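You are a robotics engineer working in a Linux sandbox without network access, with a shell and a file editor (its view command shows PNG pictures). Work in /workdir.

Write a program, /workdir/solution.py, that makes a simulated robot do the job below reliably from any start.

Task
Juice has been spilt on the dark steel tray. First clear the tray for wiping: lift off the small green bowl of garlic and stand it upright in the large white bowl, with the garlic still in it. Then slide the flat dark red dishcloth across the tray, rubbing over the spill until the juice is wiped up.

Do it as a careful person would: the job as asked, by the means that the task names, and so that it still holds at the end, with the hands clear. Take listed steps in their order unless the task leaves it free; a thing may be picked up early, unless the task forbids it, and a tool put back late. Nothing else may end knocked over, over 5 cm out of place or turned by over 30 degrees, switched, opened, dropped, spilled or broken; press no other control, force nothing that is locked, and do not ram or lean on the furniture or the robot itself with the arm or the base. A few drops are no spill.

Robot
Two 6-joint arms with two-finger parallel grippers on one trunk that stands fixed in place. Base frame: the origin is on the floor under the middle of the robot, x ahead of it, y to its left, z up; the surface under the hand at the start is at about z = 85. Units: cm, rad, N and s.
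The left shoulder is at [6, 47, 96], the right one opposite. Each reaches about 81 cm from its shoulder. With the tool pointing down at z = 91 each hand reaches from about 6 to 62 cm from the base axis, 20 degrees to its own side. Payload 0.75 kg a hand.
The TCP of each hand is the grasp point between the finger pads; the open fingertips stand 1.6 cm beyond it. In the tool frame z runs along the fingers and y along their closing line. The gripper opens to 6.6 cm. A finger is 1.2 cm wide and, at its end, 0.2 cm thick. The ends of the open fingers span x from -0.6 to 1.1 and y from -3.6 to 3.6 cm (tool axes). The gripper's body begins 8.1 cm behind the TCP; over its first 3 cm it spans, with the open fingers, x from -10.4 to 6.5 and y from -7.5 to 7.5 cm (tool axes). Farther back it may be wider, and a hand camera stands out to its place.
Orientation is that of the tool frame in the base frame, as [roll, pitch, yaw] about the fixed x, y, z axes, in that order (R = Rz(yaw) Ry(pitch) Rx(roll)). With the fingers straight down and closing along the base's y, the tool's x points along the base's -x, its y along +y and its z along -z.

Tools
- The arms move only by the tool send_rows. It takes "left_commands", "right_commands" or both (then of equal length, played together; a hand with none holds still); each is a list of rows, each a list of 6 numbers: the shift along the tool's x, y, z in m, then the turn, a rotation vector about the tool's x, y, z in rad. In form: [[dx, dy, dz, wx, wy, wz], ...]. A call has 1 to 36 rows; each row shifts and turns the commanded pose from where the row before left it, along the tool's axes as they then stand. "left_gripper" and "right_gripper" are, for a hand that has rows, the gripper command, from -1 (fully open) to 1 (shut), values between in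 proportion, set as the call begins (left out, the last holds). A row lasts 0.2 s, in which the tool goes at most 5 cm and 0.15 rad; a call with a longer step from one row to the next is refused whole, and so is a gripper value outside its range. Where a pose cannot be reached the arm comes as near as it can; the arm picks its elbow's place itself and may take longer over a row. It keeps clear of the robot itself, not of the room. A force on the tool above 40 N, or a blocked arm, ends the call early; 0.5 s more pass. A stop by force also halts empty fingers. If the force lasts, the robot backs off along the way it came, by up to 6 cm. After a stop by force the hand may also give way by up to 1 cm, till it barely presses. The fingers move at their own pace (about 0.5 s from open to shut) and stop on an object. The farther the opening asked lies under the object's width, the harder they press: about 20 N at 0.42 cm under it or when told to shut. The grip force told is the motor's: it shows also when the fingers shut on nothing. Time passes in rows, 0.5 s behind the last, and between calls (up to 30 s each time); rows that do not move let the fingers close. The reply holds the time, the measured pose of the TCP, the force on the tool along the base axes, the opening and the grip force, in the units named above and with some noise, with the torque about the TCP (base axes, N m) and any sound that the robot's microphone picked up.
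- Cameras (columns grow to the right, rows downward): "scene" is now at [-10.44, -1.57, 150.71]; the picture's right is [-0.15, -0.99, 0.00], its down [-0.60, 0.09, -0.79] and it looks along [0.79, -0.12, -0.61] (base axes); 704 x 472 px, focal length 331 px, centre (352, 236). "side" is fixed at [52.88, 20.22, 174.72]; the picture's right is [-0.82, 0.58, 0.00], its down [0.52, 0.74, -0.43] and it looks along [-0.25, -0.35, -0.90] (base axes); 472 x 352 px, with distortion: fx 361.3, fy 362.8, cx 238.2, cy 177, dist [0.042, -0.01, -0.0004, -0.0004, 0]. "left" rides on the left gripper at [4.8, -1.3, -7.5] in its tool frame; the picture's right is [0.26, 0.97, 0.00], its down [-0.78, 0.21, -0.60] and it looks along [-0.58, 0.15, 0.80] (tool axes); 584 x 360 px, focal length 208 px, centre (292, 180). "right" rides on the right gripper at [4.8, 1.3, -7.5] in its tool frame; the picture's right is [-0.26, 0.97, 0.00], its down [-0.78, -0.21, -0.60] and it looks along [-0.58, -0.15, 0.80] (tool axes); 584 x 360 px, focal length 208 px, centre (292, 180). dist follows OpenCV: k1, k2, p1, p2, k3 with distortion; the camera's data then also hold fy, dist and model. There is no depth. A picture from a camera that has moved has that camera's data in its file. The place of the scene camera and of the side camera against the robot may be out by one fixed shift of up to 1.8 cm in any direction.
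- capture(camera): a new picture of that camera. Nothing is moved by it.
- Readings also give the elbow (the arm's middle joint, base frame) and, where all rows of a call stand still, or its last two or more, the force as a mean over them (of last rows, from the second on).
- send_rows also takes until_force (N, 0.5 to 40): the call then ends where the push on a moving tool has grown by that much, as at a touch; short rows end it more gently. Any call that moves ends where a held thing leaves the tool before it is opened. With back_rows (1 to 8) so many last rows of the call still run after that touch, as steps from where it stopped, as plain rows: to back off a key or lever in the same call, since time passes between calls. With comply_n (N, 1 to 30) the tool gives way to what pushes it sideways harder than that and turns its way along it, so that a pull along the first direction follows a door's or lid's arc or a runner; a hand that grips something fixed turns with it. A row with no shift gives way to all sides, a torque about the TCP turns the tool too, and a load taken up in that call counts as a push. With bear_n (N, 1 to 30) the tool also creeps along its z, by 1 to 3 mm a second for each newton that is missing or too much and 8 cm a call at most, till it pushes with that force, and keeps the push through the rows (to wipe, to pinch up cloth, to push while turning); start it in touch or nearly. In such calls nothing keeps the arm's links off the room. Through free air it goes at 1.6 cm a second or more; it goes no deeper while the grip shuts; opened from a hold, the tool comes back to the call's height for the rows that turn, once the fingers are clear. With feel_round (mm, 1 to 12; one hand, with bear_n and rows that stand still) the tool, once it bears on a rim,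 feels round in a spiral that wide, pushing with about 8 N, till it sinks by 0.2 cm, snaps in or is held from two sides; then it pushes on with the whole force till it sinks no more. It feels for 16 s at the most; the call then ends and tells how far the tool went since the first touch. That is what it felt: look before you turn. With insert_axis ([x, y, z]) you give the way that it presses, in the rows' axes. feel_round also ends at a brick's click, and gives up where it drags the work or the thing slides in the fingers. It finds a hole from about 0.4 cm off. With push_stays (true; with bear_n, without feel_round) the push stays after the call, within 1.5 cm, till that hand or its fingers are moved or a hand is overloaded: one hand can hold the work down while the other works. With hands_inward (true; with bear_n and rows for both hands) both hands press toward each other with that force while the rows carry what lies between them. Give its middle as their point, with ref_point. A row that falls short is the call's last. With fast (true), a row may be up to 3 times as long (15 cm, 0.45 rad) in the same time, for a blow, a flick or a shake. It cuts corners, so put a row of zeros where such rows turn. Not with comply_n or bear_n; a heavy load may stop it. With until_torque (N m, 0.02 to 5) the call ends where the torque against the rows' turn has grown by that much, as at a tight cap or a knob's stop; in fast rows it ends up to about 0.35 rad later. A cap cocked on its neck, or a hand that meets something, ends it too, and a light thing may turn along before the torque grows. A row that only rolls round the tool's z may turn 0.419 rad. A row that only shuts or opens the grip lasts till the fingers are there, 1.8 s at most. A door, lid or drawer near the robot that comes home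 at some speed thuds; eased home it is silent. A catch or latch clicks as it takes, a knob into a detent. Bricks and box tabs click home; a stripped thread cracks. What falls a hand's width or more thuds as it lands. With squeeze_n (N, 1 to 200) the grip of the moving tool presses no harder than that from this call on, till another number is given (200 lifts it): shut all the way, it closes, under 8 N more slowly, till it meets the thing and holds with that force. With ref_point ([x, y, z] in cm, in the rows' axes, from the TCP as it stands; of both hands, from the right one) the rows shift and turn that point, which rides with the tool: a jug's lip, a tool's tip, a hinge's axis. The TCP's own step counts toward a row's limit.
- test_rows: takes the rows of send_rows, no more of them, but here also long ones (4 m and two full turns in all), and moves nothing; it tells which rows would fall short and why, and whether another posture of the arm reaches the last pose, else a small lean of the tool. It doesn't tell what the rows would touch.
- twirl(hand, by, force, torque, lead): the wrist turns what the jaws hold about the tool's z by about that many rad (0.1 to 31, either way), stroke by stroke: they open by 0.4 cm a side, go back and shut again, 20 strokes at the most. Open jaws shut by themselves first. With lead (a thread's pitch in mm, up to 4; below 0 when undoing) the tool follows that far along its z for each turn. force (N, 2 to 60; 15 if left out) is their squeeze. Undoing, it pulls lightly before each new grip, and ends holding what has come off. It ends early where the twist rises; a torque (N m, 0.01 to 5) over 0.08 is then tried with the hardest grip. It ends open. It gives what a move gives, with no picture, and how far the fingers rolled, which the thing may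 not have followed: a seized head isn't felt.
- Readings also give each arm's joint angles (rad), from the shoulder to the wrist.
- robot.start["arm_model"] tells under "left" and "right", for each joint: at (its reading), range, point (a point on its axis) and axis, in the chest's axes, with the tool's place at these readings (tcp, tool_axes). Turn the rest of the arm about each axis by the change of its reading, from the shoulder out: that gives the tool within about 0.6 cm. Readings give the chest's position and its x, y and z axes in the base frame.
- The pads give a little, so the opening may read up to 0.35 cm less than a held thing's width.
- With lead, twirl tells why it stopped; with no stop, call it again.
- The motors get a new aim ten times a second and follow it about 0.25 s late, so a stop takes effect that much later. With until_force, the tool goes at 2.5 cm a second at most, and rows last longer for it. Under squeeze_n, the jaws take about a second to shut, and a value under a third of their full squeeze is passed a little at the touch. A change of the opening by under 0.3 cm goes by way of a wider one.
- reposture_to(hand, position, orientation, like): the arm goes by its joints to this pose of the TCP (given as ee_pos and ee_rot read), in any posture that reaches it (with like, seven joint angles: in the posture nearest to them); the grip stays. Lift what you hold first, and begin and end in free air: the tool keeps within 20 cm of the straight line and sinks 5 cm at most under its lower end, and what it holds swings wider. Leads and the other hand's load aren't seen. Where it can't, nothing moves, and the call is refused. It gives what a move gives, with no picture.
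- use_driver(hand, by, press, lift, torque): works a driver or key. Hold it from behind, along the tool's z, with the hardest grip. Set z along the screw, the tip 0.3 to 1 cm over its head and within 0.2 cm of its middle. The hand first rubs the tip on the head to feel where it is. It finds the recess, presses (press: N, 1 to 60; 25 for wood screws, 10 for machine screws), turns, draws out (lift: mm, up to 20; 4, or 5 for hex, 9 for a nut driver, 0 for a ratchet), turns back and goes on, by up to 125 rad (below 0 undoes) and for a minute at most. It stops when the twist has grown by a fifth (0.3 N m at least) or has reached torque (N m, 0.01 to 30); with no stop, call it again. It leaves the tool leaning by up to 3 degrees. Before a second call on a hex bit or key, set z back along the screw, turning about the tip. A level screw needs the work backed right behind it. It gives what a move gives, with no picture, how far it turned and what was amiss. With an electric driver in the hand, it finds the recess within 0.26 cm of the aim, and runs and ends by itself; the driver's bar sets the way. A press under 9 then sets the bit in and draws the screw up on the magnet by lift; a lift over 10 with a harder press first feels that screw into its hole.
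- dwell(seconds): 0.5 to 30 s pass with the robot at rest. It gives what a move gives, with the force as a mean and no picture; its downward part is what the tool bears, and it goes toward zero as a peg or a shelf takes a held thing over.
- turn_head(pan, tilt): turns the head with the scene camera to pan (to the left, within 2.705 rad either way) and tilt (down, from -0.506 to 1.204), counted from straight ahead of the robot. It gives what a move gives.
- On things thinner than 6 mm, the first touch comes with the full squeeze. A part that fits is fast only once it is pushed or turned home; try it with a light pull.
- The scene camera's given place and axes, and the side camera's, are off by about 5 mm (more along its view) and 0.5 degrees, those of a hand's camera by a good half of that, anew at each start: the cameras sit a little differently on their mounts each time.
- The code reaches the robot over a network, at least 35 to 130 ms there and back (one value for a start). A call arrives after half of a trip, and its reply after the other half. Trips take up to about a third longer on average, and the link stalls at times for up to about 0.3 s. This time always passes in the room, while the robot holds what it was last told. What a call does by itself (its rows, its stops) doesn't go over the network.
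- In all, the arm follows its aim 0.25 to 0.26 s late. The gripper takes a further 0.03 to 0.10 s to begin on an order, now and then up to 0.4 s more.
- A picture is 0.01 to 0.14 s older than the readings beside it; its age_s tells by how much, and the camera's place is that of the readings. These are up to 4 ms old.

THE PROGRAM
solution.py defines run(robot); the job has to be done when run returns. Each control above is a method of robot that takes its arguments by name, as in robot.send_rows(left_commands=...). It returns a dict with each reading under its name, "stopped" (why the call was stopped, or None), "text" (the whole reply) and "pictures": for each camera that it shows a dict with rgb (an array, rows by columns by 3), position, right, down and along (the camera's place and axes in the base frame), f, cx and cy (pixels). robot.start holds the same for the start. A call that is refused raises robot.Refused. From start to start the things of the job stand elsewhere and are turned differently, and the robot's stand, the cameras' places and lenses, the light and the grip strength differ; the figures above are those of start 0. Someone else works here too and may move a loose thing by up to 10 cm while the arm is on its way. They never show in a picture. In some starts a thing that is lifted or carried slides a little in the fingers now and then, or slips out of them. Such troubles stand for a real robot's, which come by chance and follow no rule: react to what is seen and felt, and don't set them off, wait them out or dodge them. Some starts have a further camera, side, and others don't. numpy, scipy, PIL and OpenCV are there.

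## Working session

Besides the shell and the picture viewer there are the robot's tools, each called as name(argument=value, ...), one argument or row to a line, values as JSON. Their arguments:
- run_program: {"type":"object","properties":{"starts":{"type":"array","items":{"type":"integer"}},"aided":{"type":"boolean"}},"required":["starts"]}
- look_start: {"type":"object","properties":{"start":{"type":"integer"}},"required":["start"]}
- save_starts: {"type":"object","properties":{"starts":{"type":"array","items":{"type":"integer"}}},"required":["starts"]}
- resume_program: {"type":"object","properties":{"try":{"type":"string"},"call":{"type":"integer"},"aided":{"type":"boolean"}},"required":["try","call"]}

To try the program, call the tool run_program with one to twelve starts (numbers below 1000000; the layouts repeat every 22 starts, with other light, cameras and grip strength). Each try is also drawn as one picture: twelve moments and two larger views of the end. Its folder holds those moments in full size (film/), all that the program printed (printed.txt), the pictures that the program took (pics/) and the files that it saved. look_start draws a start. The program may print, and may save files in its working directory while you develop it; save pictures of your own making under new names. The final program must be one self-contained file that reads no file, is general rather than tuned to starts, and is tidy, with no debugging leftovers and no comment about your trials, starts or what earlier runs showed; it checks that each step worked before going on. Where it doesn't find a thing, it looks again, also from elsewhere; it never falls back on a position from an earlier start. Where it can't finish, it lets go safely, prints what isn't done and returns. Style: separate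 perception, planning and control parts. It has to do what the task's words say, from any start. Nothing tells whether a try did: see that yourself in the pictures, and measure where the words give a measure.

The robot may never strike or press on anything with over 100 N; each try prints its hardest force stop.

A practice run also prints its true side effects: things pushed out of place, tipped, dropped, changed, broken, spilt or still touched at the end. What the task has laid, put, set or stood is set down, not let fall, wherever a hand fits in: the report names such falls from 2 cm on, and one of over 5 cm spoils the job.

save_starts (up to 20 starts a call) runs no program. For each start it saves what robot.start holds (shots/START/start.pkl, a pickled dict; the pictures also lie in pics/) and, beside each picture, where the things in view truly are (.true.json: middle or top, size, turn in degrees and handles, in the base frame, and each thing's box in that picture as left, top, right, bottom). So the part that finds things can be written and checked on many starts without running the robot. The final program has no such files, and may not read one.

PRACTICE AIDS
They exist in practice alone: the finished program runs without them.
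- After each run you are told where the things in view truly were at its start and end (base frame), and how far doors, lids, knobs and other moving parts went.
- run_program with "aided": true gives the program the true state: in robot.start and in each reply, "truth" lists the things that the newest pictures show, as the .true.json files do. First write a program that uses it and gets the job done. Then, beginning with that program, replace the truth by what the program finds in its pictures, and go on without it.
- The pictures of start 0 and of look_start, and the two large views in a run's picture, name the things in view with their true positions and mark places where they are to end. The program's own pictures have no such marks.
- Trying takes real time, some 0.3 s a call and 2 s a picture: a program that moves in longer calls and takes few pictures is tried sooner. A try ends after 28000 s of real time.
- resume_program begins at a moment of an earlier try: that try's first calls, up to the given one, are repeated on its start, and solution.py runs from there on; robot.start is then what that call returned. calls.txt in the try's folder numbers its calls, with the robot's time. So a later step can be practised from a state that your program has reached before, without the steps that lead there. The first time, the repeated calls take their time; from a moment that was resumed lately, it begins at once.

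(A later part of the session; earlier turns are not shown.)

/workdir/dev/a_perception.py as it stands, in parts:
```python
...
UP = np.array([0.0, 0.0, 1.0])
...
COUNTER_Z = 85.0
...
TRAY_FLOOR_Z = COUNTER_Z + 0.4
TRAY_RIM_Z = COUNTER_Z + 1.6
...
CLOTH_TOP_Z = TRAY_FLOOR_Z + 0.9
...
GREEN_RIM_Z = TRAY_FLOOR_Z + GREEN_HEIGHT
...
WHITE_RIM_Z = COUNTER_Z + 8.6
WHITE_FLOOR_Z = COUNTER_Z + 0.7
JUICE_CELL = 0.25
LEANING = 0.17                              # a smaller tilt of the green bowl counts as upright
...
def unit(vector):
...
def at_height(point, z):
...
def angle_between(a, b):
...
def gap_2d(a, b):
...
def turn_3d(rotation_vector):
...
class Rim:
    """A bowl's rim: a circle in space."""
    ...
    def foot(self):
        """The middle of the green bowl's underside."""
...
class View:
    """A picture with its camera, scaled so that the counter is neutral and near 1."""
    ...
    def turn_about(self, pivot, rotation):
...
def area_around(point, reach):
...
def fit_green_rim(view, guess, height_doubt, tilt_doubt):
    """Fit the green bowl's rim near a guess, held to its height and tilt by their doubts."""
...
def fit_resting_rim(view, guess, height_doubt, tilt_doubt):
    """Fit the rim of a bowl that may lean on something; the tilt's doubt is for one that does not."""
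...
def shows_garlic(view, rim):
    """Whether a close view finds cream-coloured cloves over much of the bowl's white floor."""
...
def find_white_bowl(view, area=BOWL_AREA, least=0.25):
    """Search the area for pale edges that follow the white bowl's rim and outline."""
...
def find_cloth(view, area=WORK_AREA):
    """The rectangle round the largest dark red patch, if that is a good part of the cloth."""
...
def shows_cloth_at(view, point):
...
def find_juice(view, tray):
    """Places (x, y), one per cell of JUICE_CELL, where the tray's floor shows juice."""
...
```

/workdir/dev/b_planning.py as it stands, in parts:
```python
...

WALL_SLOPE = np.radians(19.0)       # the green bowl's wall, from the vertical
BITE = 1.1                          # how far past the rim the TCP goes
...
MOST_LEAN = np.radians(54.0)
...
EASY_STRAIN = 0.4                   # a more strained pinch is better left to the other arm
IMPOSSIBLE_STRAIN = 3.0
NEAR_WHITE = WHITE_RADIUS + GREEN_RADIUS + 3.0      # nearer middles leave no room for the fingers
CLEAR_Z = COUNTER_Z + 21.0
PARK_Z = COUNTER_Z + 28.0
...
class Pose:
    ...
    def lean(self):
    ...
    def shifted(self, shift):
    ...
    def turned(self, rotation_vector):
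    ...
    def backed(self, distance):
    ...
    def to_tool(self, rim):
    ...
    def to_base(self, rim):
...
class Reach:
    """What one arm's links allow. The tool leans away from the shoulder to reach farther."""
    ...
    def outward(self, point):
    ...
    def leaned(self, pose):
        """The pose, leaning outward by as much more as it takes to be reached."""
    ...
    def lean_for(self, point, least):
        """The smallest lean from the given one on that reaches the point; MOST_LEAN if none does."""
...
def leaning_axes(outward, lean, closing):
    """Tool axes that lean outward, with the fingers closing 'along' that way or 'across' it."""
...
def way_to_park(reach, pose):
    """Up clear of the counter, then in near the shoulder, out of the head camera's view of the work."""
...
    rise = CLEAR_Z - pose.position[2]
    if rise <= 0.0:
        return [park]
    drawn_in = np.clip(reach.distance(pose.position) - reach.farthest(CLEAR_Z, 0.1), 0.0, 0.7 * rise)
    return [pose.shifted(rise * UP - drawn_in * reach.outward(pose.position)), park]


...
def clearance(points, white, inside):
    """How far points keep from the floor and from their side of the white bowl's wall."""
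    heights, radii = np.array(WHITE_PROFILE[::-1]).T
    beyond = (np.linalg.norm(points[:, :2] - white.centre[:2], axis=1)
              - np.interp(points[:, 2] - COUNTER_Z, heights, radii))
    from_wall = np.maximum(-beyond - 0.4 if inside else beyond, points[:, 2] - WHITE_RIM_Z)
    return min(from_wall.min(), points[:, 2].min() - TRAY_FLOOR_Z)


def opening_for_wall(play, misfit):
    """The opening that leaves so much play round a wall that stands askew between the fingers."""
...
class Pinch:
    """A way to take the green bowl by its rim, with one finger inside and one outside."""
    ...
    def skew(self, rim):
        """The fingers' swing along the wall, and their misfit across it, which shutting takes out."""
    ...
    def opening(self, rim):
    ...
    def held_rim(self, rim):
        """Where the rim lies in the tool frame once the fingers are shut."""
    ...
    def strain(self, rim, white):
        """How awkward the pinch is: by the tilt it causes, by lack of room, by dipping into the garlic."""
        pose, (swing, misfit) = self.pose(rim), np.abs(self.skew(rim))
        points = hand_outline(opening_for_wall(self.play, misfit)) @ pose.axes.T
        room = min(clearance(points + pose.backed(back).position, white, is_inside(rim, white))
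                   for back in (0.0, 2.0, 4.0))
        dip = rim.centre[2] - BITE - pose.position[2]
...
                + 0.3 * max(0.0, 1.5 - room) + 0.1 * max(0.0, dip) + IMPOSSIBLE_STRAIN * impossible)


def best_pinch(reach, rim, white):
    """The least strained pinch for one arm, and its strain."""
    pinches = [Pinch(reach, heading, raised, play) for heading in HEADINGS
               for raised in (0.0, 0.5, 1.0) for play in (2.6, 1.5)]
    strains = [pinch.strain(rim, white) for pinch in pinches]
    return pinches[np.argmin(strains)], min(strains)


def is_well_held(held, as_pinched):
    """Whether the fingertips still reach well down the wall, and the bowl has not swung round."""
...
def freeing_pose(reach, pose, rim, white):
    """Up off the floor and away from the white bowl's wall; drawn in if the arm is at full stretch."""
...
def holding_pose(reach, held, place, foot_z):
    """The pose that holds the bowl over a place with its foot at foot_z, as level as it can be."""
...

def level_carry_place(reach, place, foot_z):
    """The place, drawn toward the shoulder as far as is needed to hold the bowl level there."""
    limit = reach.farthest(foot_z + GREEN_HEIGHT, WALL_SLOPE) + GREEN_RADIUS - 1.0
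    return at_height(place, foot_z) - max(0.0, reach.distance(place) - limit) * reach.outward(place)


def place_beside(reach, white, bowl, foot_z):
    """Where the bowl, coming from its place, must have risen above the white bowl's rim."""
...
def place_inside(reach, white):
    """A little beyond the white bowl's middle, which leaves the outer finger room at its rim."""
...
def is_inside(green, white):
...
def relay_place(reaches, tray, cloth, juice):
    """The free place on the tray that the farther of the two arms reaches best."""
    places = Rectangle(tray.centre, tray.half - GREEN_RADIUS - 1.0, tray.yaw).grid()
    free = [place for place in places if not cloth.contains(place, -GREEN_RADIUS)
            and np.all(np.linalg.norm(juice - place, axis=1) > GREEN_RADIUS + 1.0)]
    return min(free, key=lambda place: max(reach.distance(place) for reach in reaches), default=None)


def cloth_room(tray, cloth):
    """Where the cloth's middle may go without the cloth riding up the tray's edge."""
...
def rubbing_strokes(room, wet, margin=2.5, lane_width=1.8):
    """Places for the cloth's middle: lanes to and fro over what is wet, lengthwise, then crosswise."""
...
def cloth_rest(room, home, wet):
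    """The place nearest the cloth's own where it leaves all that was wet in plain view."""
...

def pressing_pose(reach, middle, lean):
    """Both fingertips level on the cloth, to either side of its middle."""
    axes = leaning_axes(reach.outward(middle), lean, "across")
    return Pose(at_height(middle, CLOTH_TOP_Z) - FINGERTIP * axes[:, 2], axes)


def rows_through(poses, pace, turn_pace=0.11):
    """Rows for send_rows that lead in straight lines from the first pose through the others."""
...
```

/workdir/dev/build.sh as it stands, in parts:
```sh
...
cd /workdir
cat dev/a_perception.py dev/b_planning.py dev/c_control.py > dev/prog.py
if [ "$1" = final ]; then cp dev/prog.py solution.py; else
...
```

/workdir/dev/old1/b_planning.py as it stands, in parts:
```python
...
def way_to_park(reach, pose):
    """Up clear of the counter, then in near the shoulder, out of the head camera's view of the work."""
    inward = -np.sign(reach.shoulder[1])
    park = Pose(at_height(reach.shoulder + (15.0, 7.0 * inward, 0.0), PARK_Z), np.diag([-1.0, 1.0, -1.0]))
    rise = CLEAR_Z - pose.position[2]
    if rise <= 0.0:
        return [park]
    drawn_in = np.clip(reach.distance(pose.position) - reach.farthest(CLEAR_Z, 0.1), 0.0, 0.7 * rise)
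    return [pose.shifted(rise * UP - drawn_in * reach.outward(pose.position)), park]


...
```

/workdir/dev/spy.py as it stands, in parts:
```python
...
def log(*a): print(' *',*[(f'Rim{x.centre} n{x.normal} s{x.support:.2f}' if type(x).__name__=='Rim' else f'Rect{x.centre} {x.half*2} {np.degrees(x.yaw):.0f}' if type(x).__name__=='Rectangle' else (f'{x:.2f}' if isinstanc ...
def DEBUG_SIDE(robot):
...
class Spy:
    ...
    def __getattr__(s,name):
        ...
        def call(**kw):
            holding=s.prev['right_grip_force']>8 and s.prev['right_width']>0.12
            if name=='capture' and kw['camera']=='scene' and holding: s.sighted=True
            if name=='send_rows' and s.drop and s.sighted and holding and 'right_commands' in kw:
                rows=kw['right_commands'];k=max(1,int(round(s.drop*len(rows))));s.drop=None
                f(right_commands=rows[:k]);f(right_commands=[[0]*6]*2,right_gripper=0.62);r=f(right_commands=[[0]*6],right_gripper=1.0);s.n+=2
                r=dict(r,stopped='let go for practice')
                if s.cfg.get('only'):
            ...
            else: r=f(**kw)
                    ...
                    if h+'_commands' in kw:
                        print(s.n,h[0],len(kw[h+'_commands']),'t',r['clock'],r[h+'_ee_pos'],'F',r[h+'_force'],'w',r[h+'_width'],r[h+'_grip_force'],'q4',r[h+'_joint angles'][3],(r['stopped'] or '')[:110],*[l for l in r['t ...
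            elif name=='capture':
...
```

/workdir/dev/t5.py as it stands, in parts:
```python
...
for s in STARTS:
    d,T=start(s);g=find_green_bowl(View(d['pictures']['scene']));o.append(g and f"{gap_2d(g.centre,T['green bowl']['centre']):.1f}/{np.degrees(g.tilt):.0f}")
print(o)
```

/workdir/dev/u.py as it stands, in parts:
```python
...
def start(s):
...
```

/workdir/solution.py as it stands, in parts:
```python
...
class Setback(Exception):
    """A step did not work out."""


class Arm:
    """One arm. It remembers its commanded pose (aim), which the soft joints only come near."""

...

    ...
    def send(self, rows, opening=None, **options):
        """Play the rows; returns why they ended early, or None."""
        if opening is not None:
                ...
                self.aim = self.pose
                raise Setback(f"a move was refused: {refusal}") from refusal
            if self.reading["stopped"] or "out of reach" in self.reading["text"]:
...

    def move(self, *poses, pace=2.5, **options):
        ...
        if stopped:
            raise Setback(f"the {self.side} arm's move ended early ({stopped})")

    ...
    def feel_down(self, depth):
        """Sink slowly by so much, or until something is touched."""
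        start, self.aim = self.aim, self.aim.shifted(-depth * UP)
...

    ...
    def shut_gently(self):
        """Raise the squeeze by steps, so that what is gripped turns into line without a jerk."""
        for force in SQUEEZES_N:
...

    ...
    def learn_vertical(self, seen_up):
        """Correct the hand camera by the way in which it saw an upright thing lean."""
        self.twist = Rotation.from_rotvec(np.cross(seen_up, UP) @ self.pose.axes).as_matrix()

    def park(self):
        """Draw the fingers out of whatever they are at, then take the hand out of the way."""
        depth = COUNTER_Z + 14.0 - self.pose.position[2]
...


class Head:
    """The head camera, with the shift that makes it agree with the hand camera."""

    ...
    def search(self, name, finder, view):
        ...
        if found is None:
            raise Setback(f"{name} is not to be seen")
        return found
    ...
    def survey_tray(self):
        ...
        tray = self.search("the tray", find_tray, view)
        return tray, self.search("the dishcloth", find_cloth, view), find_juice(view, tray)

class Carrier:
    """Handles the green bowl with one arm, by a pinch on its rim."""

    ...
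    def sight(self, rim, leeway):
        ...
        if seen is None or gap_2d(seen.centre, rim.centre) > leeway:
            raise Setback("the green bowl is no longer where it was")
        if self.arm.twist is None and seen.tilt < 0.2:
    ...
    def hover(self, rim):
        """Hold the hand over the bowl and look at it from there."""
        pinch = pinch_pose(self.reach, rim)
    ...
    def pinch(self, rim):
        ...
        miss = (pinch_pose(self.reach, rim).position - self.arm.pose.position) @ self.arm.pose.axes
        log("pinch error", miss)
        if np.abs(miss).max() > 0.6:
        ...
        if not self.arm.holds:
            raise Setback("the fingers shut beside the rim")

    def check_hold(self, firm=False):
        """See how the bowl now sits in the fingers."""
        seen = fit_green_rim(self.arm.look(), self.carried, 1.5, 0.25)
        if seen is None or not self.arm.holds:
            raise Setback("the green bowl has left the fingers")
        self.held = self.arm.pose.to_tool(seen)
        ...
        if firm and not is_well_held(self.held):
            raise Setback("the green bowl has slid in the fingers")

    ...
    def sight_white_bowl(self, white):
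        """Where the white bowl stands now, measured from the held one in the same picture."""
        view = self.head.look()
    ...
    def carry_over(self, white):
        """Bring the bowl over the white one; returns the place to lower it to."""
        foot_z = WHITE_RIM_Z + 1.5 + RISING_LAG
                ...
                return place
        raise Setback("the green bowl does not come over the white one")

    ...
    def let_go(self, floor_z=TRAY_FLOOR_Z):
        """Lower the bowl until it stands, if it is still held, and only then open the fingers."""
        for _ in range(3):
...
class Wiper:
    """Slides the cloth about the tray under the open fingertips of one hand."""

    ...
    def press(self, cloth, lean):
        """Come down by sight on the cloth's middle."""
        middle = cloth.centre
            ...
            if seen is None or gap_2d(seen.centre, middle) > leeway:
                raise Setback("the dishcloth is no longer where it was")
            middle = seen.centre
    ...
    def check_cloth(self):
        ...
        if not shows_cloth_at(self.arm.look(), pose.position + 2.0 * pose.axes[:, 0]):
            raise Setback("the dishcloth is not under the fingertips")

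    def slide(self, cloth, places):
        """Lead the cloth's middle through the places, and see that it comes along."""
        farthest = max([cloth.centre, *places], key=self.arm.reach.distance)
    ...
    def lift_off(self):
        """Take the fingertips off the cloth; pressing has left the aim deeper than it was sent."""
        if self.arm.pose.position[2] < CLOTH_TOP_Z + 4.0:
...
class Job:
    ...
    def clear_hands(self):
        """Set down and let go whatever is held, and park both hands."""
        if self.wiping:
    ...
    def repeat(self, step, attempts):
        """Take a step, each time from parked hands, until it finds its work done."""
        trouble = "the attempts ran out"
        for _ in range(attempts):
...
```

```bash
cd /workdir; python3 - <<'E'
p='dev/b_planning.py';s=open(p).read()
s=s.replace("np.radians(np.arange(-72, 73, 24))","np.radians(np.arange(-60, 161, 20))")
s=s.replace("or room < -0.5","or room < -1.0")
s=s.replace("return (misfit + 0.6 * swing + 0.1 * abs(self.heading) + 0.08 * (2.6 - self.play)","return (misfit + 0.6 * swing + 0.1 * abs(self.heading) + 0.03 * self.raised + 0.08 * (2.6 - self.play)")
old=s[s.index("    inward = -np.sign(reach.shoulder[1])"):s.index("    rise = CLEAR_Z")]
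new='''    place = at_height(reach.shoulder + (15.0, -7.0 * np.sign(reach.shoulder[1]), 0.0), PARK_Z)
    park = Pose(place, leaning_axes(reach.outward(place), 0.0, "along")).turned(np.mean(HEADINGS) * UP)
'''
s=s.replace(old,new)
s=s.replace("for heading in np.radians(np.arange(-60, 161, 20))\n               for raised","for heading in HEADINGS\n               for raised")
s=s.replace("EASY_STRAIN =","HEADINGS = np.radians(np.arange(-60, 161, 20))      # what the wrist's roll allows\nEASY_STRAIN =",1)
open(p,'w').write(s)
E
cat dev/a_perception.py dev/b_planning.py > dev/prog.py; python3 dev/t5.py | head -21 | cut -d'|' -f1,2,4
```

```text
nominal | r 0.44 h0 r0.5 p2.6 lean35 skew[ 0. 16.] room1.6 | 0.12s
far | r 0.51 h0 r0.0 p2.6 lean47 skew[ 0. 28.] room1.4 | 0.16s
relay | r 0.24 h0 r0.0 p2.6 lean33 skew[ 0. 14.] room1.8 | 0.18s
A0 | r 0.33 h-60 r0.5 p2.6 lean12 skew[-10.  -6.] room2.2 | 0.21s
A1 | r 0.34 h-60 r0.5 p2.6 lean14 skew[-14.  -4.] room1.9 | 0.24s
A15 | r 0.61 h160 r0.0 p2.6 lean29 skew[ -4. -12.] room1.2 | 0.20s
B2 | r 0.10 h-60 r0.0 p2.6 lean19 skew[-0.  0.] room1.8 | 0.16s
B4 | r 0.03 h-20 r0.0 p2.6 lean19 skew[-0.  0.] room1.8 | 0.21s
B5 | r 0.07 h-40 r0.0 p2.6 lean19 skew[-0.  0.] room1.8 | 0.22s
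B9 | r 0.05 h-20 r0.0 p2.6 lean19 skew[ 0. -0.] room1.4 | 0.18s
Bx | r 0.12 h-60 r0.0 p2.6 lean19 skew[0. 0.] room1.4 | 0.18s
C6 | r 0.66 h-40 r0.0 p2.6 lean24 skew[-0.  0.] room-0.5 | 0.25s
C7 | r 0.64 h140 r0.0 p1.5 lean27 skew[-0.  0.] room0.5 | 0.25s
C12 | r 0.74 h160 r0.0 p2.6 lean32 skew[-0.  0.] room-0.0 | 0.26s
Cmid | r 0.64 h0 r0.0 p1.5 lean19 skew[-0.  0.] room-0.4 | 0.24s
Cnear | r 0.72 h160 r0.0 p1.5 lean15 skew[-1. -4.] room0.6 | 0.24s
Cback | r 0.60 h0 r0.0 p1.5 lean12 skew[-0. -0.] room-0.2 | 0.22s
Cfar | r 0.78 h140 r0.0 p1.5 lean22 skew[-0.  0.] room-0.0 | 0.21s
Cright | r 0.56 h40 r0.0 p1.5 lean24 skew[-0.  0.] room0.1 | 0.18s
inleaning | r 0.13 h0 r0.0 p2.6 lean19 skew[-0.  7.] room2.6 | 0.10s
oncloth | r 0.00 h0 r0.0 p2.6 lean15 skew[-0.  0.] room1.7 | 0.10s
```

```bash
cd /workdir; python3 - <<'E'
p='dev/b_planning.py';s=open(p).read()
old=s[s.index("        dip = rim.centre[2]"):s.index("def best_pinch")]
new='''        tilting = max(0.0, pose.to_base(self.held_rim(rim)).tilt - rim.tilt)
        dip = max(0.0, rim.centre[2] - BITE - pose.position[2])
        impossible = pose.lean >= MOST_LEAN or misfit > 0.62 or swing > 0.42 or room < -1.0
        return (0.5 * (misfit + tilting) + 0.6 * swing + 0.3 * max(0.0, 1.5 - room) + 0.1 * dip
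                + 0.1 * abs(self.heading) + 0.03 * self.raised + 0.08 * (2.6 - self.play)
                + IMPOSSIBLE_STRAIN * impossible)


'''
s=s.replace(old,new)
s=s.replace('''def level_carry_place(''','''def turning_way(reach, held, start, end, steps=6):
    """Poses in which the hand turns about the bowl while the bowl goes straight, briskly at first."""
    turn = Rotation.from_matrix(end.axes @ start.axes.T).as_rotvec()
    first, last = start.to_base(held).foot, end.to_base(held).foot
    way = []
    for share in np.arange(1, steps) / steps:
        axes = start.turned(share * turn).axes
        way.append(reach.leaned(Pose(first + np.sqrt(share) * (last - first) - axes @ held.foot, axes)))
    return [*way, end]


def level_carry_place(''')
open(p,'w').write(s)
E
cat > dev/c_control.py <<'E'


# --------------------------------------------------------------------------
# Control
# --------------------------------------------------------------------------

FULL_OPENING = 6.6
ROWS_PER_CALL = 36
STILL = [0.0] * 6
RISING_LAG = 2.5                    # how far a loaded arm stays below its aim when it rises
SQUEEZES_N = (3.0, 5.5, 7.5, 11.0, 16.0, 60.0)
TOUCH_N = 6.0
PRESS_N = 4.0
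BOWL_ATTEMPTS = 10
WIPE_ATTEMPTS = 8
LEAST_ROUNDS = 2                    # the second round takes up drops too small for the head camera


class Setback(Exception):
    """A step did not work out."""


class Arm:
    """One arm. It remembers its commanded pose (aim), which the soft joints only come near."""

    def __init__(self, robot, side):
        self.robot, self.side = robot, side
        self.reach = Reach(robot.start, side)
        self.reading = robot.start
        self.aim = self.pose
        self.twist = None           # how the hand is truly turned against its reading, in tool axes

    @property
    def pose(self):
        angles = self.reading[self.side + "_ee_rot"]
        return Pose(np.array(self.reading[self.side + "_ee_pos"], float),
                    Rotation.from_euler("xyz", angles).as_matrix())

    @property
    def holds(self):
        return self.reading[self.side + "_width"] > 0.12 and self.reading[self.side + "_grip_force"] > 5.0

    def send(self, rows, opening=None, **options):
        """Play the rows; returns why they ended early, or None."""
        if opening is not None:
            options[self.side + "_gripper"] = 1.0 - 2.0 * min(opening / FULL_OPENING, 1.0)
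        for first in range(0, len(rows), ROWS_PER_CALL):
            options[self.side + "_commands"] = rows[first:first + ROWS_PER_CALL]
            try:
                self.reading = self.robot.send_rows(**options)
            except self.robot.Refused as refusal:
                self.aim = self.pose
                raise Setback(f"a move was refused: {refusal}") from refusal
            if self.reading["stopped"] or "out of reach" in self.reading["text"]:
                self.aim = self.pose
                return self.reading["stopped"] or "out of reach"
        return None

    def move(self, *poses, pace=2.5, **options):
        rows = rows_through([self.aim, *poses], pace)
        self.aim = poses[-1]
        stopped = self.send(rows, **options)
        if stopped:
            raise Setback(f"the {self.side} arm's move ended early ({stopped})")

    def steer(self, *poses, **options):
        """Go on through the poses, allowing for how far the arm now lags its aim."""
        lag = self.aim.position - self.pose.position
        self.move(*(pose.shifted(lag) for pose in poses), **options)

    def feel_down(self, depth):
        """Sink slowly by so much, or until something is touched."""
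        start, self.aim = self.aim, self.aim.shifted(-depth * UP)
        self.send(rows_through([start, self.aim], 0.3), until_force=TOUCH_N)

    def set_fingers(self, opening):
        self.send([STILL] * 2, opening=opening)

    def shut_gently(self):
        """Raise the squeeze by steps, so that what is gripped turns into line without a jerk."""
        for force in SQUEEZES_N:
            self.send([STILL], opening=0.0, squeeze_n=force)

    def look(self):
        view = View(self.robot.capture(camera=self.side)["pictures"][self.side])
        if self.twist is not None:
            view.turn_about(self.pose.position, self.pose.axes @ self.twist @ self.pose.axes.T)
        return view

    def learn_vertical(self, seen_up):
        """Correct the hand camera by the way in which it saw an upright thing lean."""
        self.twist = turn_3d(np.cross(seen_up, UP) @ self.pose.axes)

    def park(self):
        """Draw the fingers out of whatever they are at, then take the hand out of the way."""
        depth = COUNTER_Z + 14.0 - self.pose.position[2]
        if depth > 0.0:
            self.move(self.aim.shifted((depth + 1.0) * unit(UP - self.aim.axes[:, 2])), pace=1.2)
        way = way_to_park(self.reach, self.aim)
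        if np.linalg.norm(self.pose.position - way[-1].position) > 4.0:
            self.move(*way, pace=3.5)


class Head:
    """The head camera, with the shift that makes it agree with the hand camera."""

    GAZES = ((-0.1, 0.85), (-0.4, 0.8), (0.25, 0.8), (-0.1, 0.6))      # pan, tilt

    def __init__(self, robot):
        self.robot = robot
        self.shift = np.zeros(3)
        self.gaze = None
        self.view = None            # the newest one

    def look(self, gaze=GAZES[0]):
        if gaze != self.gaze:
            self.robot.turn_head(pan=gaze[0], tilt=gaze[1])
            self.gaze = gaze
        self.view = View(self.robot.capture(camera="scene")["pictures"]["scene"], self.shift)
        return self.view

    def search(self, name, finder):
        """Find a thing in the newest view, or else in new ones with the head turned elsewhere."""
        found = finder(self.view)
        for gaze in self.GAZES:
            if found is None:
                found = finder(self.look(gaze))
        if found is None:
            raise Setback(f"{name} is not to be seen")
        return found

    def align(self, true, guess):
        """Shift the camera so that it sees the green bowl where a hand camera does; returns the shift."""
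        seen = fit_green_rim(self.view, Rim(at_height(guess.centre, true.centre[2]), true.normal), 0.01, 0.03)
        if seen is None or gap_2d(seen.centre, true.centre) > 5.0:
            return np.zeros(3)
        shift = at_height(true.centre - seen.centre, 0.0)
        self.shift = self.shift + shift
        self.view.origin = self.view.origin + shift
        log("shift", self.shift)
        return shift

    def survey_tray(self):
        tray = self.search("the tray", find_tray)
        cloth = self.search("the dishcloth", find_cloth)
        return tray, cloth, find_juice(self.view, tray)


class Carrier:
    """Handles the green bowl with one arm, by a pinch on its rim."""

    def __init__(self, arm, head):
        self.arm, self.head, self.reach = arm, head, arm.reach
        self.as_pinched = None      # the rim in the tool frame when the fingers shut
        self.held = None            # the same as last seen; None while the fingers are open

    @property
    def carried(self):
        return self.arm.pose.to_base(self.held)

    def holding(self, place, foot_z):
        return holding_pose(self.reach, self.held, place, foot_z)

    def sight(self, rim, leeway):
        """The resting bowl's rim as the hand camera sees it, and the view of it."""
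        view = self.arm.look()
        seen = fit_resting_rim(view, rim, 1.5, 0.1)
        log("look", seen, "lean", np.degrees(self.arm.aim.lean))
        if seen is None or gap_2d(seen.centre, rim.centre) > leeway:
            raise Setback("the green bowl is no longer where it was")
        if self.arm.twist is None and rim.tilt < 0.01 and seen.tilt < 0.2:
            self.arm.learn_vertical(seen.normal)
            return self.sight(rim, leeway)
        if seen.tilt < 0.12:
            seen.normal = UP
        return seen, view

    def hover(self, pinch, rim):
        """Hold the hand over the bowl and look at it from there."""
        way = [self.reach.leaned(pinch.pose(rim).backed(back)) for back in (19.0, 11.0)]
        self.arm.move(*way, opening=pinch.opening(rim), pace=3.0)
        return self.sight(rim, 5.0)

    def grip(self, rim, white):
        """Close in on the best side of the rim by sight, and shut the fingers on it."""
        pinch, strain = best_pinch(self.reach, rim, white)
        log("pinch", np.degrees(pinch.heading), pinch.raised, pinch.play, "strain", strain)
        if strain >= IMPOSSIBLE_STRAIN:
            raise Setback("no side of the green bowl can be gripped")
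        if angle_between(pinch.pose(rim).axes[:, 1], self.arm.aim.axes[:, 1]) > 0.25:
            rim, _ = self.hover(pinch, rim)
        for back in (4.0, 0.0):
            self.arm.steer(pinch.pose(rim).backed(back), opening=pinch.opening(rim), pace=1.2)
            rim, _ = self.sight(rim, 1.5)
        miss = (pinch.pose(rim).position - self.arm.pose.position) @ self.arm.pose.axes
        log("pinch error", miss)
        if np.abs(miss).max() > 2.0:
            raise Setback("the fingers are kept from the rim")
        if np.abs(miss).max() > 0.6:
            self.arm.steer(pinch.pose(rim), pace=0.6)
        self.arm.set_fingers(opening_for_wall(1.2, pinch.skew(rim)[1]))
        self.held = self.as_pinched = pinch.held_rim(rim)
        self.arm.shut_gently()
        if not self.arm.holds:
            raise Setback("the fingers shut beside the rim")

    def check_hold(self, firm=False):
        """See how the bowl now sits in the fingers."""
        seen = fit_green_rim(self.arm.look(), self.carried, 1.5, 0.25)
        if seen is None or not self.arm.holds:
            raise Setback("the green bowl has left the fingers")
        self.held = self.arm.pose.to_tool(seen)
        log("held", self.held, "base", seen, "tilt", np.degrees(seen.tilt))
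        if firm and not is_well_held(self.held, self.as_pinched):
            raise Setback("the green bowl has slid in the fingers")

    def lift(self, white):
        """Lift the bowl free and hold it level from the shoulder's side; returns the way back."""
        self.arm.move(freeing_pose(self.reach, self.arm.aim, self.carried, white), pace=1.0)
        self.check_hold(firm=True)
        freed = self.arm.aim
        cramped = gap_2d(self.carried.centre, white.centre) < NEAR_WHITE
        foot_z = WHITE_RIM_Z + 1.5 if cramped else max(TRAY_RIM_Z + 1.5, self.carried.foot[2])
        level = self.holding(level_carry_place(self.reach, self.carried.foot, foot_z), foot_z)
        way = turning_way(self.reach, self.held, self.arm.pose, level)
        self.arm.steer(*way, pace=1.5)
        self.check_hold(firm=not cramped)
        return [*way[::-1], freed] if cramped else [self.arm.aim]

    def sight_white_bowl(self, white):
        """Where the white bowl stands now, measured from the held one in the same picture."""
        view = self.head.look()
        shift = self.head.align(self.carried, self.carried)
        white = (find_white_bowl(view, area_around(white.centre + shift, 4.0), 0.2)
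                 or self.head.search("the white bowl", find_white_bowl))
        log("sight", white)
        return white

    def carry_over(self, white):
        """Bring the bowl over the white one; returns the place to lower it to."""
        foot_z = WHITE_RIM_Z + 1.5 + RISING_LAG
        white = self.sight_white_bowl(white)
        way = [self.holding(place_beside(self.reach, white, self.carried.foot, foot_z), foot_z)]
        for _ in range(4):
            self.arm.move(*way, self.holding(place_inside(self.reach, white), foot_z - 0.5))
            self.check_hold()
            white = self.sight_white_bowl(white)
            place, way = place_inside(self.reach, white), []
            if gap_2d(self.carried.foot, place) < 2.8:
                return place
        raise Setback("the green bowl does not come over the white one")

    def stand_in(self, white):
        """Lift the bowl into the white one; if that fails on the way, take it back."""
        way_back = self.lift(white)
        try:
            place = self.carry_over(white)
        except Setback:
            if self.arm.holds:
                rise = max(0.0, self.arm.aim.position[2] - way_back[0].position[2])
                self.arm.move(way_back[0].shifted(rise * UP), *way_back)
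            raise
        self.arm.move(self.holding(place, WHITE_FLOOR_Z + 4.5), pace=1.8)
        self.check_hold()
        self.stand_at(place, WHITE_FLOOR_Z)

    def stand_on_tray(self, place, white):
        self.lift(white)
        self.arm.steer(self.holding(place, self.carried.foot[2]), pace=1.5)
        self.check_hold()
        self.arm.move(self.holding(place, TRAY_FLOOR_Z + 1.8), pace=0.9)
        self.stand_at(place, TRAY_FLOOR_Z)

    def stand_at(self, place, floor_z):
        self.arm.steer(self.holding(place, floor_z + 1.8), pace=0.6)
        self.check_hold()
        self.let_go(floor_z)

    def let_go(self, floor_z=TRAY_FLOOR_Z):
        """Lower the bowl until it stands, if it is still held, and only then open the fingers."""
        if self.held is None:
            return
        for _ in range(4):
            height = self.carried.foot[2] - floor_z
            if self.arm.holds and height > 1.0:
                self.arm.feel_down(height + 1.4)
        DEBUG_LOOK(self.arm)
        self.arm.set_fingers(opening_for_wall(1.1, min(self.carried.tilt, 0.6)))
        self.held = None
        DEBUG_LOOK(self.arm)


class Wiper:
    """Slides the cloth about the tray under the open fingertips of one hand."""

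    def __init__(self, arm):
        self.arm = arm
        self.pressing = False

    def press(self, cloth, lean):
        """Come down by sight on the cloth's middle."""
        middle = cloth.centre
        for back, leeway in ((11.0, 4.0), (5.0, 2.0)):
            press = pressing_pose(self.arm.reach, middle, lean)
            self.arm.move(press.backed(back + 3.0), press.backed(back), opening=5.0, pace=3.5)
            seen = find_cloth(self.arm.look(), area_around(middle, 22.0))
            log("cloth", seen)
            if seen is None or gap_2d(seen.centre, middle) > leeway:
                raise Setback("the dishcloth is no longer where it was")
            middle = seen.centre
        self.arm.steer(pressing_pose(self.arm.reach, middle, lean).backed(1.5), pace=1.0)
        self.pressing = True
        self.arm.send([STILL] * 10, bear_n=PRESS_N)

    def check_cloth(self):
        pose = self.arm.pose
        if not shows_cloth_at(self.arm.look(), pose.position + 2.0 * pose.axes[:, 0]):
            raise Setback("the dishcloth is not under the fingertips")

    def slide(self, cloth, places):
        """Lead the cloth's middle through the places, and see that it comes along."""
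        farthest = max([cloth.centre, *places], key=self.arm.reach.distance)
        self.press(cloth, self.arm.reach.lean_for(at_height(farthest, CLOTH_TOP_Z + 8.0), np.radians(15.0)))
        log("pressing", self.arm.pose.position, np.degrees(self.arm.aim.lean))
        self.check_cloth()
        poses = [self.arm.aim.shifted(at_height(place - cloth.centre, 0.0)) for place in places]
        for leg in (poses[:1], poses[1:]):
            self.arm.move(*leg, pace=1.5, bear_n=PRESS_N)
            self.check_cloth()

    def lift_off(self):
        """Take the fingertips off the cloth; pressing has left the aim deeper than it was sent."""
        if self.pressing:
            self.pressing = False
            self.arm.move(self.arm.aim.backed(9.0), pace=1.5)
            self.arm.aim = Pose(self.arm.pose.position + 0.8 * UP, self.arm.aim.axes)


class Job:
    """The two steps. Each looks from parked hands, and acts unless it finds its work done."""

    def __init__(self, robot):
        self.robot = robot
        self.head = Head(robot)
        self.left, self.right = (Carrier(Arm(robot, side), self.head) for side in ("left", "right"))
        self.wiper = Wiper(self.left.arm)
        self.stood = False          # whether the green bowl was last set down in the white one
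        self.has_garlic = True
        self.rounds = 0
        self.cloth_home = None
        self.wet = np.empty((0, 2))

    def clear_hands(self):
        """Set down and let go whatever is held, and park both hands."""
        self.wiper.lift_off()
        for carrier in (self.left, self.right):
            carrier.let_go()
            carrier.arm.park()

    def repeat(self, step, attempts):
        trouble = "the attempts ran out"
        for _ in range(attempts):
            try:
                self.clear_hands()
                self.head.look()
                DEBUG_SIDE(self.robot)
                if step():
                    return
            except Setback as setback:
                trouble = setback
                print(f"Looking afresh: {setback}.")
        raise Setback(trouble)

    def bowl_step(self):
        white = self.head.search("the white bowl", find_white_bowl)
        green = self.head.search("the green bowl", find_green_bowl)
        log("scene", green, white)
        carrier, pinch, place = self.choose_carrier(green, white)
        log(carrier.arm.side, "relay", place)
        seen, close_view = carrier.hover(pinch, green)
        shift = self.head.align(seen, green)
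        white.centre = white.centre + shift
        self.has_garlic = shows_garlic(close_view, seen)
        if self.stood and is_inside(seen, white) and seen.tilt < LEANING:
            return True
        self.stood = False
        carrier.grip(seen, white)
        if place is None:
            carrier.stand_in(white)
            self.stood = True
        else:
            carrier.stand_on_tray(place + shift[:2], white)
        return False

    def choose_carrier(self, green, white):
        """The right arm, or else the left one with a place on the tray to hand the bowl on at."""
        if self.stood:
            return self.right, Pinch(self.right.reach, 0.0, 0.0, 1.5), None
        right_pinch, right_strain = best_pinch(self.right.reach, green, white)
        left_pinch, left_strain = best_pinch(self.left.reach, green, white)
        if right_strain > EASY_STRAIN and left_strain < right_strain - 0.15:
            place = relay_place((self.left.reach, self.right.reach), *self.head.survey_tray())
            if place is not None:
                _, strain = best_pinch(self.right.reach, Rim(at_height(place, GREEN_RIM_Z), UP), white)
                if strain < right_strain - 0.12:
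                    return self.left, left_pinch, place
        return self.right, right_pinch, None

    def wipe_step(self):
        tray, cloth, juice = self.head.survey_tray()
        log("juice", len(juice) * JUICE_CELL ** 2, tray, cloth)
        if self.rounds >= LEAST_ROUNDS and len(juice) == 0:
            return True
        if self.rounds == 0:
            self.cloth_home = cloth.centre
        self.wet = np.concatenate([self.wet, juice])
        if len(self.wet) == 0:
            self.wet = tray.centre[None]
        room = cloth_room(tray, cloth)
        strokes = rubbing_strokes(room, self.wet if self.rounds < LEAST_ROUNDS else juice)
        self.wiper.slide(cloth, [*strokes, cloth_rest(room, self.cloth_home, self.wet)])
        self.rounds += 1
        return False


def run(robot):
    job = Job(robot)
    job.repeat(job.bowl_step, BOWL_ATTEMPTS)
    if DEBUG_BOWL_ONLY(): return print("bowl done", job.has_garlic)
    job.repeat(job.wipe_step, WIPE_ATTEMPTS)
    print("Done", job.has_garlic)
E
cat >> dev/spy.py <<'E'
def DEBUG_LOOK(arm): arm.look()
def DEBUG_BOWL_ONLY(): return os.path.exists('/workdir/dev/drop.json')
E
echo '{"0":0.3,"1":0.4,"5":0.6,"6":0.7,"7":0.8,"12":0.75}' > dev/drop.json; dev/build.sh; python3 dev/t5.py | head -21 | cut -c1-130
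```

```text
nominal | r 0.44 h0 r0.5 p2.6 lean35 skew[ 0. 16.] room1.6 | l 0.00 h0 r0.0 p2.6 lean19 skew[0. 0.] room2.2 | 0.20s
far | r 0.51 h0 r0.0 p2.6 lean47 skew[ 0. 28.] room1.4 | l 0.12 h0 r0.0 p2.6 lean26 skew[0. 7.] room2.0 | 0.27s
relay | r 0.24 h0 r0.0 p2.6 lean33 skew[ 0. 14.] room1.8 | l 0.17 h0 r0.0 p2.6 lean29 skew[ 0. 10.] room1.9 | 0.28s
A0 | r 0.30 h-60 r0.5 p2.6 lean12 skew[-10.  -6.] room2.2 | l 0.24 h0 r0.0 p2.6 lean31 skew[ 1. 26.] room3.2 | 0.32s
A1 | r 0.32 h-60 r0.5 p2.6 lean14 skew[-14.  -4.] room1.9 | l 0.55 h20 r0.5 p2.6 lean37 skew[-20.  33.] room3.0 | 0.37s
A15 | r 0.56 h160 r0.0 p2.6 lean29 skew[ -4. -12.] room1.2 | l 0.24 h0 r0.0 p2.6 lean28 skew[ 1. 26.] room2.6 | 0.31s
B2 | r 0.10 h-60 r0.0 p2.6 lean19 skew[-0.  0.] room1.8 | l 0.10 h0 r0.0 p2.6 lean25 skew[0. 6.] room1.6 | 0.25s
B4 | r 0.03 h-20 r0.0 p2.6 lean19 skew[-0.  0.] room1.8 | l 0.41 h0 r0.0 p2.6 lean38 skew[-0. 19.] room1.2 | 0.33s
B5 | r 0.07 h-40 r0.0 p2.6 lean19 skew[-0.  0.] room1.8 | l 0.54 h0 r0.0 p1.5 lean44 skew[ 0. 25.] room1.5 | 0.34s
B9 | r 0.05 h-20 r0.0 p2.6 lean19 skew[ 0. -0.] room1.4 | l 0.16 h0 r0.0 p2.6 lean28 skew[-0.  9.] room1.5 | 0.28s
Bx | r 0.12 h-60 r0.0 p2.6 lean19 skew[0. 0.] room1.4 | l 0.13 h0 r0.0 p2.6 lean26 skew[0. 7.] room1.6 | 0.27s
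C6 | r 0.54 h0 r0.5 p1.5 lean15 skew[ -5. -14.] room0.9 | l 5.17 h160 r0.0 p2.6 lean54 skew[-25. -62.] room0.6 | 0.39s
C7 | r 0.64 h140 r0.0 p1.5 lean27 skew[-0.  0.] room0.5 | l 4.85 h-20 r1.0 p1.5 lean48 skew[ 0. 48.] room-2.7 | 0.37s
C12 | r 0.74 h160 r0.0 p2.6 lean32 skew[-0.  0.] room-0.0 | l 5.01 h-20 r1.0 p1.5 lean54 skew[ 4. 61.] room-2.7 | 0.38s
Cmid | r 0.64 h0 r0.0 p1.5 lean19 skew[-0.  0.] room-0.4 | l 4.98 h160 r1.0 p2.6 lean54 skew[-15. -67.] room0.5 | 0.35s
Cnear | r 0.72 h160 r0.0 p1.5 lean15 skew[-1. -4.] room0.6 | l 5.17 h160 r0.5 p2.6 lean54 skew[-18. -64.] room-0.7 | 0.34s
Cback | r 0.60 h0 r0.0 p1.5 lean12 skew[-0. -0.] room-0.2 | l 4.46 h80 r0.0 p2.6 lean54 skew[-43.   1.] room-1.4 | 0.30s
Cfar | r 0.78 h140 r0.0 p1.5 lean22 skew[-0.  0.] room-0.0 | l 4.50 h160 r0.5 p2.6 lean54 skew[-10. -65.] room0.6 | 0.32s
Cright | r 0.56 h40 r0.0 p1.5 lean24 skew[-0.  0.] room0.1 | l 4.30 h160 r1.0 p2.6 lean54 skew[-10. -38.] room0.7 | 0.27s
inleaning | r 0.07 h0 r0.0 p2.6 lean19 skew[-0.  7.] room2.6 | l 0.08 h40 r0.0 p2.6 lean29 skew[-0.  0.] room2.4 | 0.16s
oncloth | r 0.00 h0 r0.0 p2.6 lean15 skew[-0.  0.] room1.7 | l 0.00 h0 r0.0 p2.6 lean15 skew[0. 0.] room3.3 | 0.16s
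```

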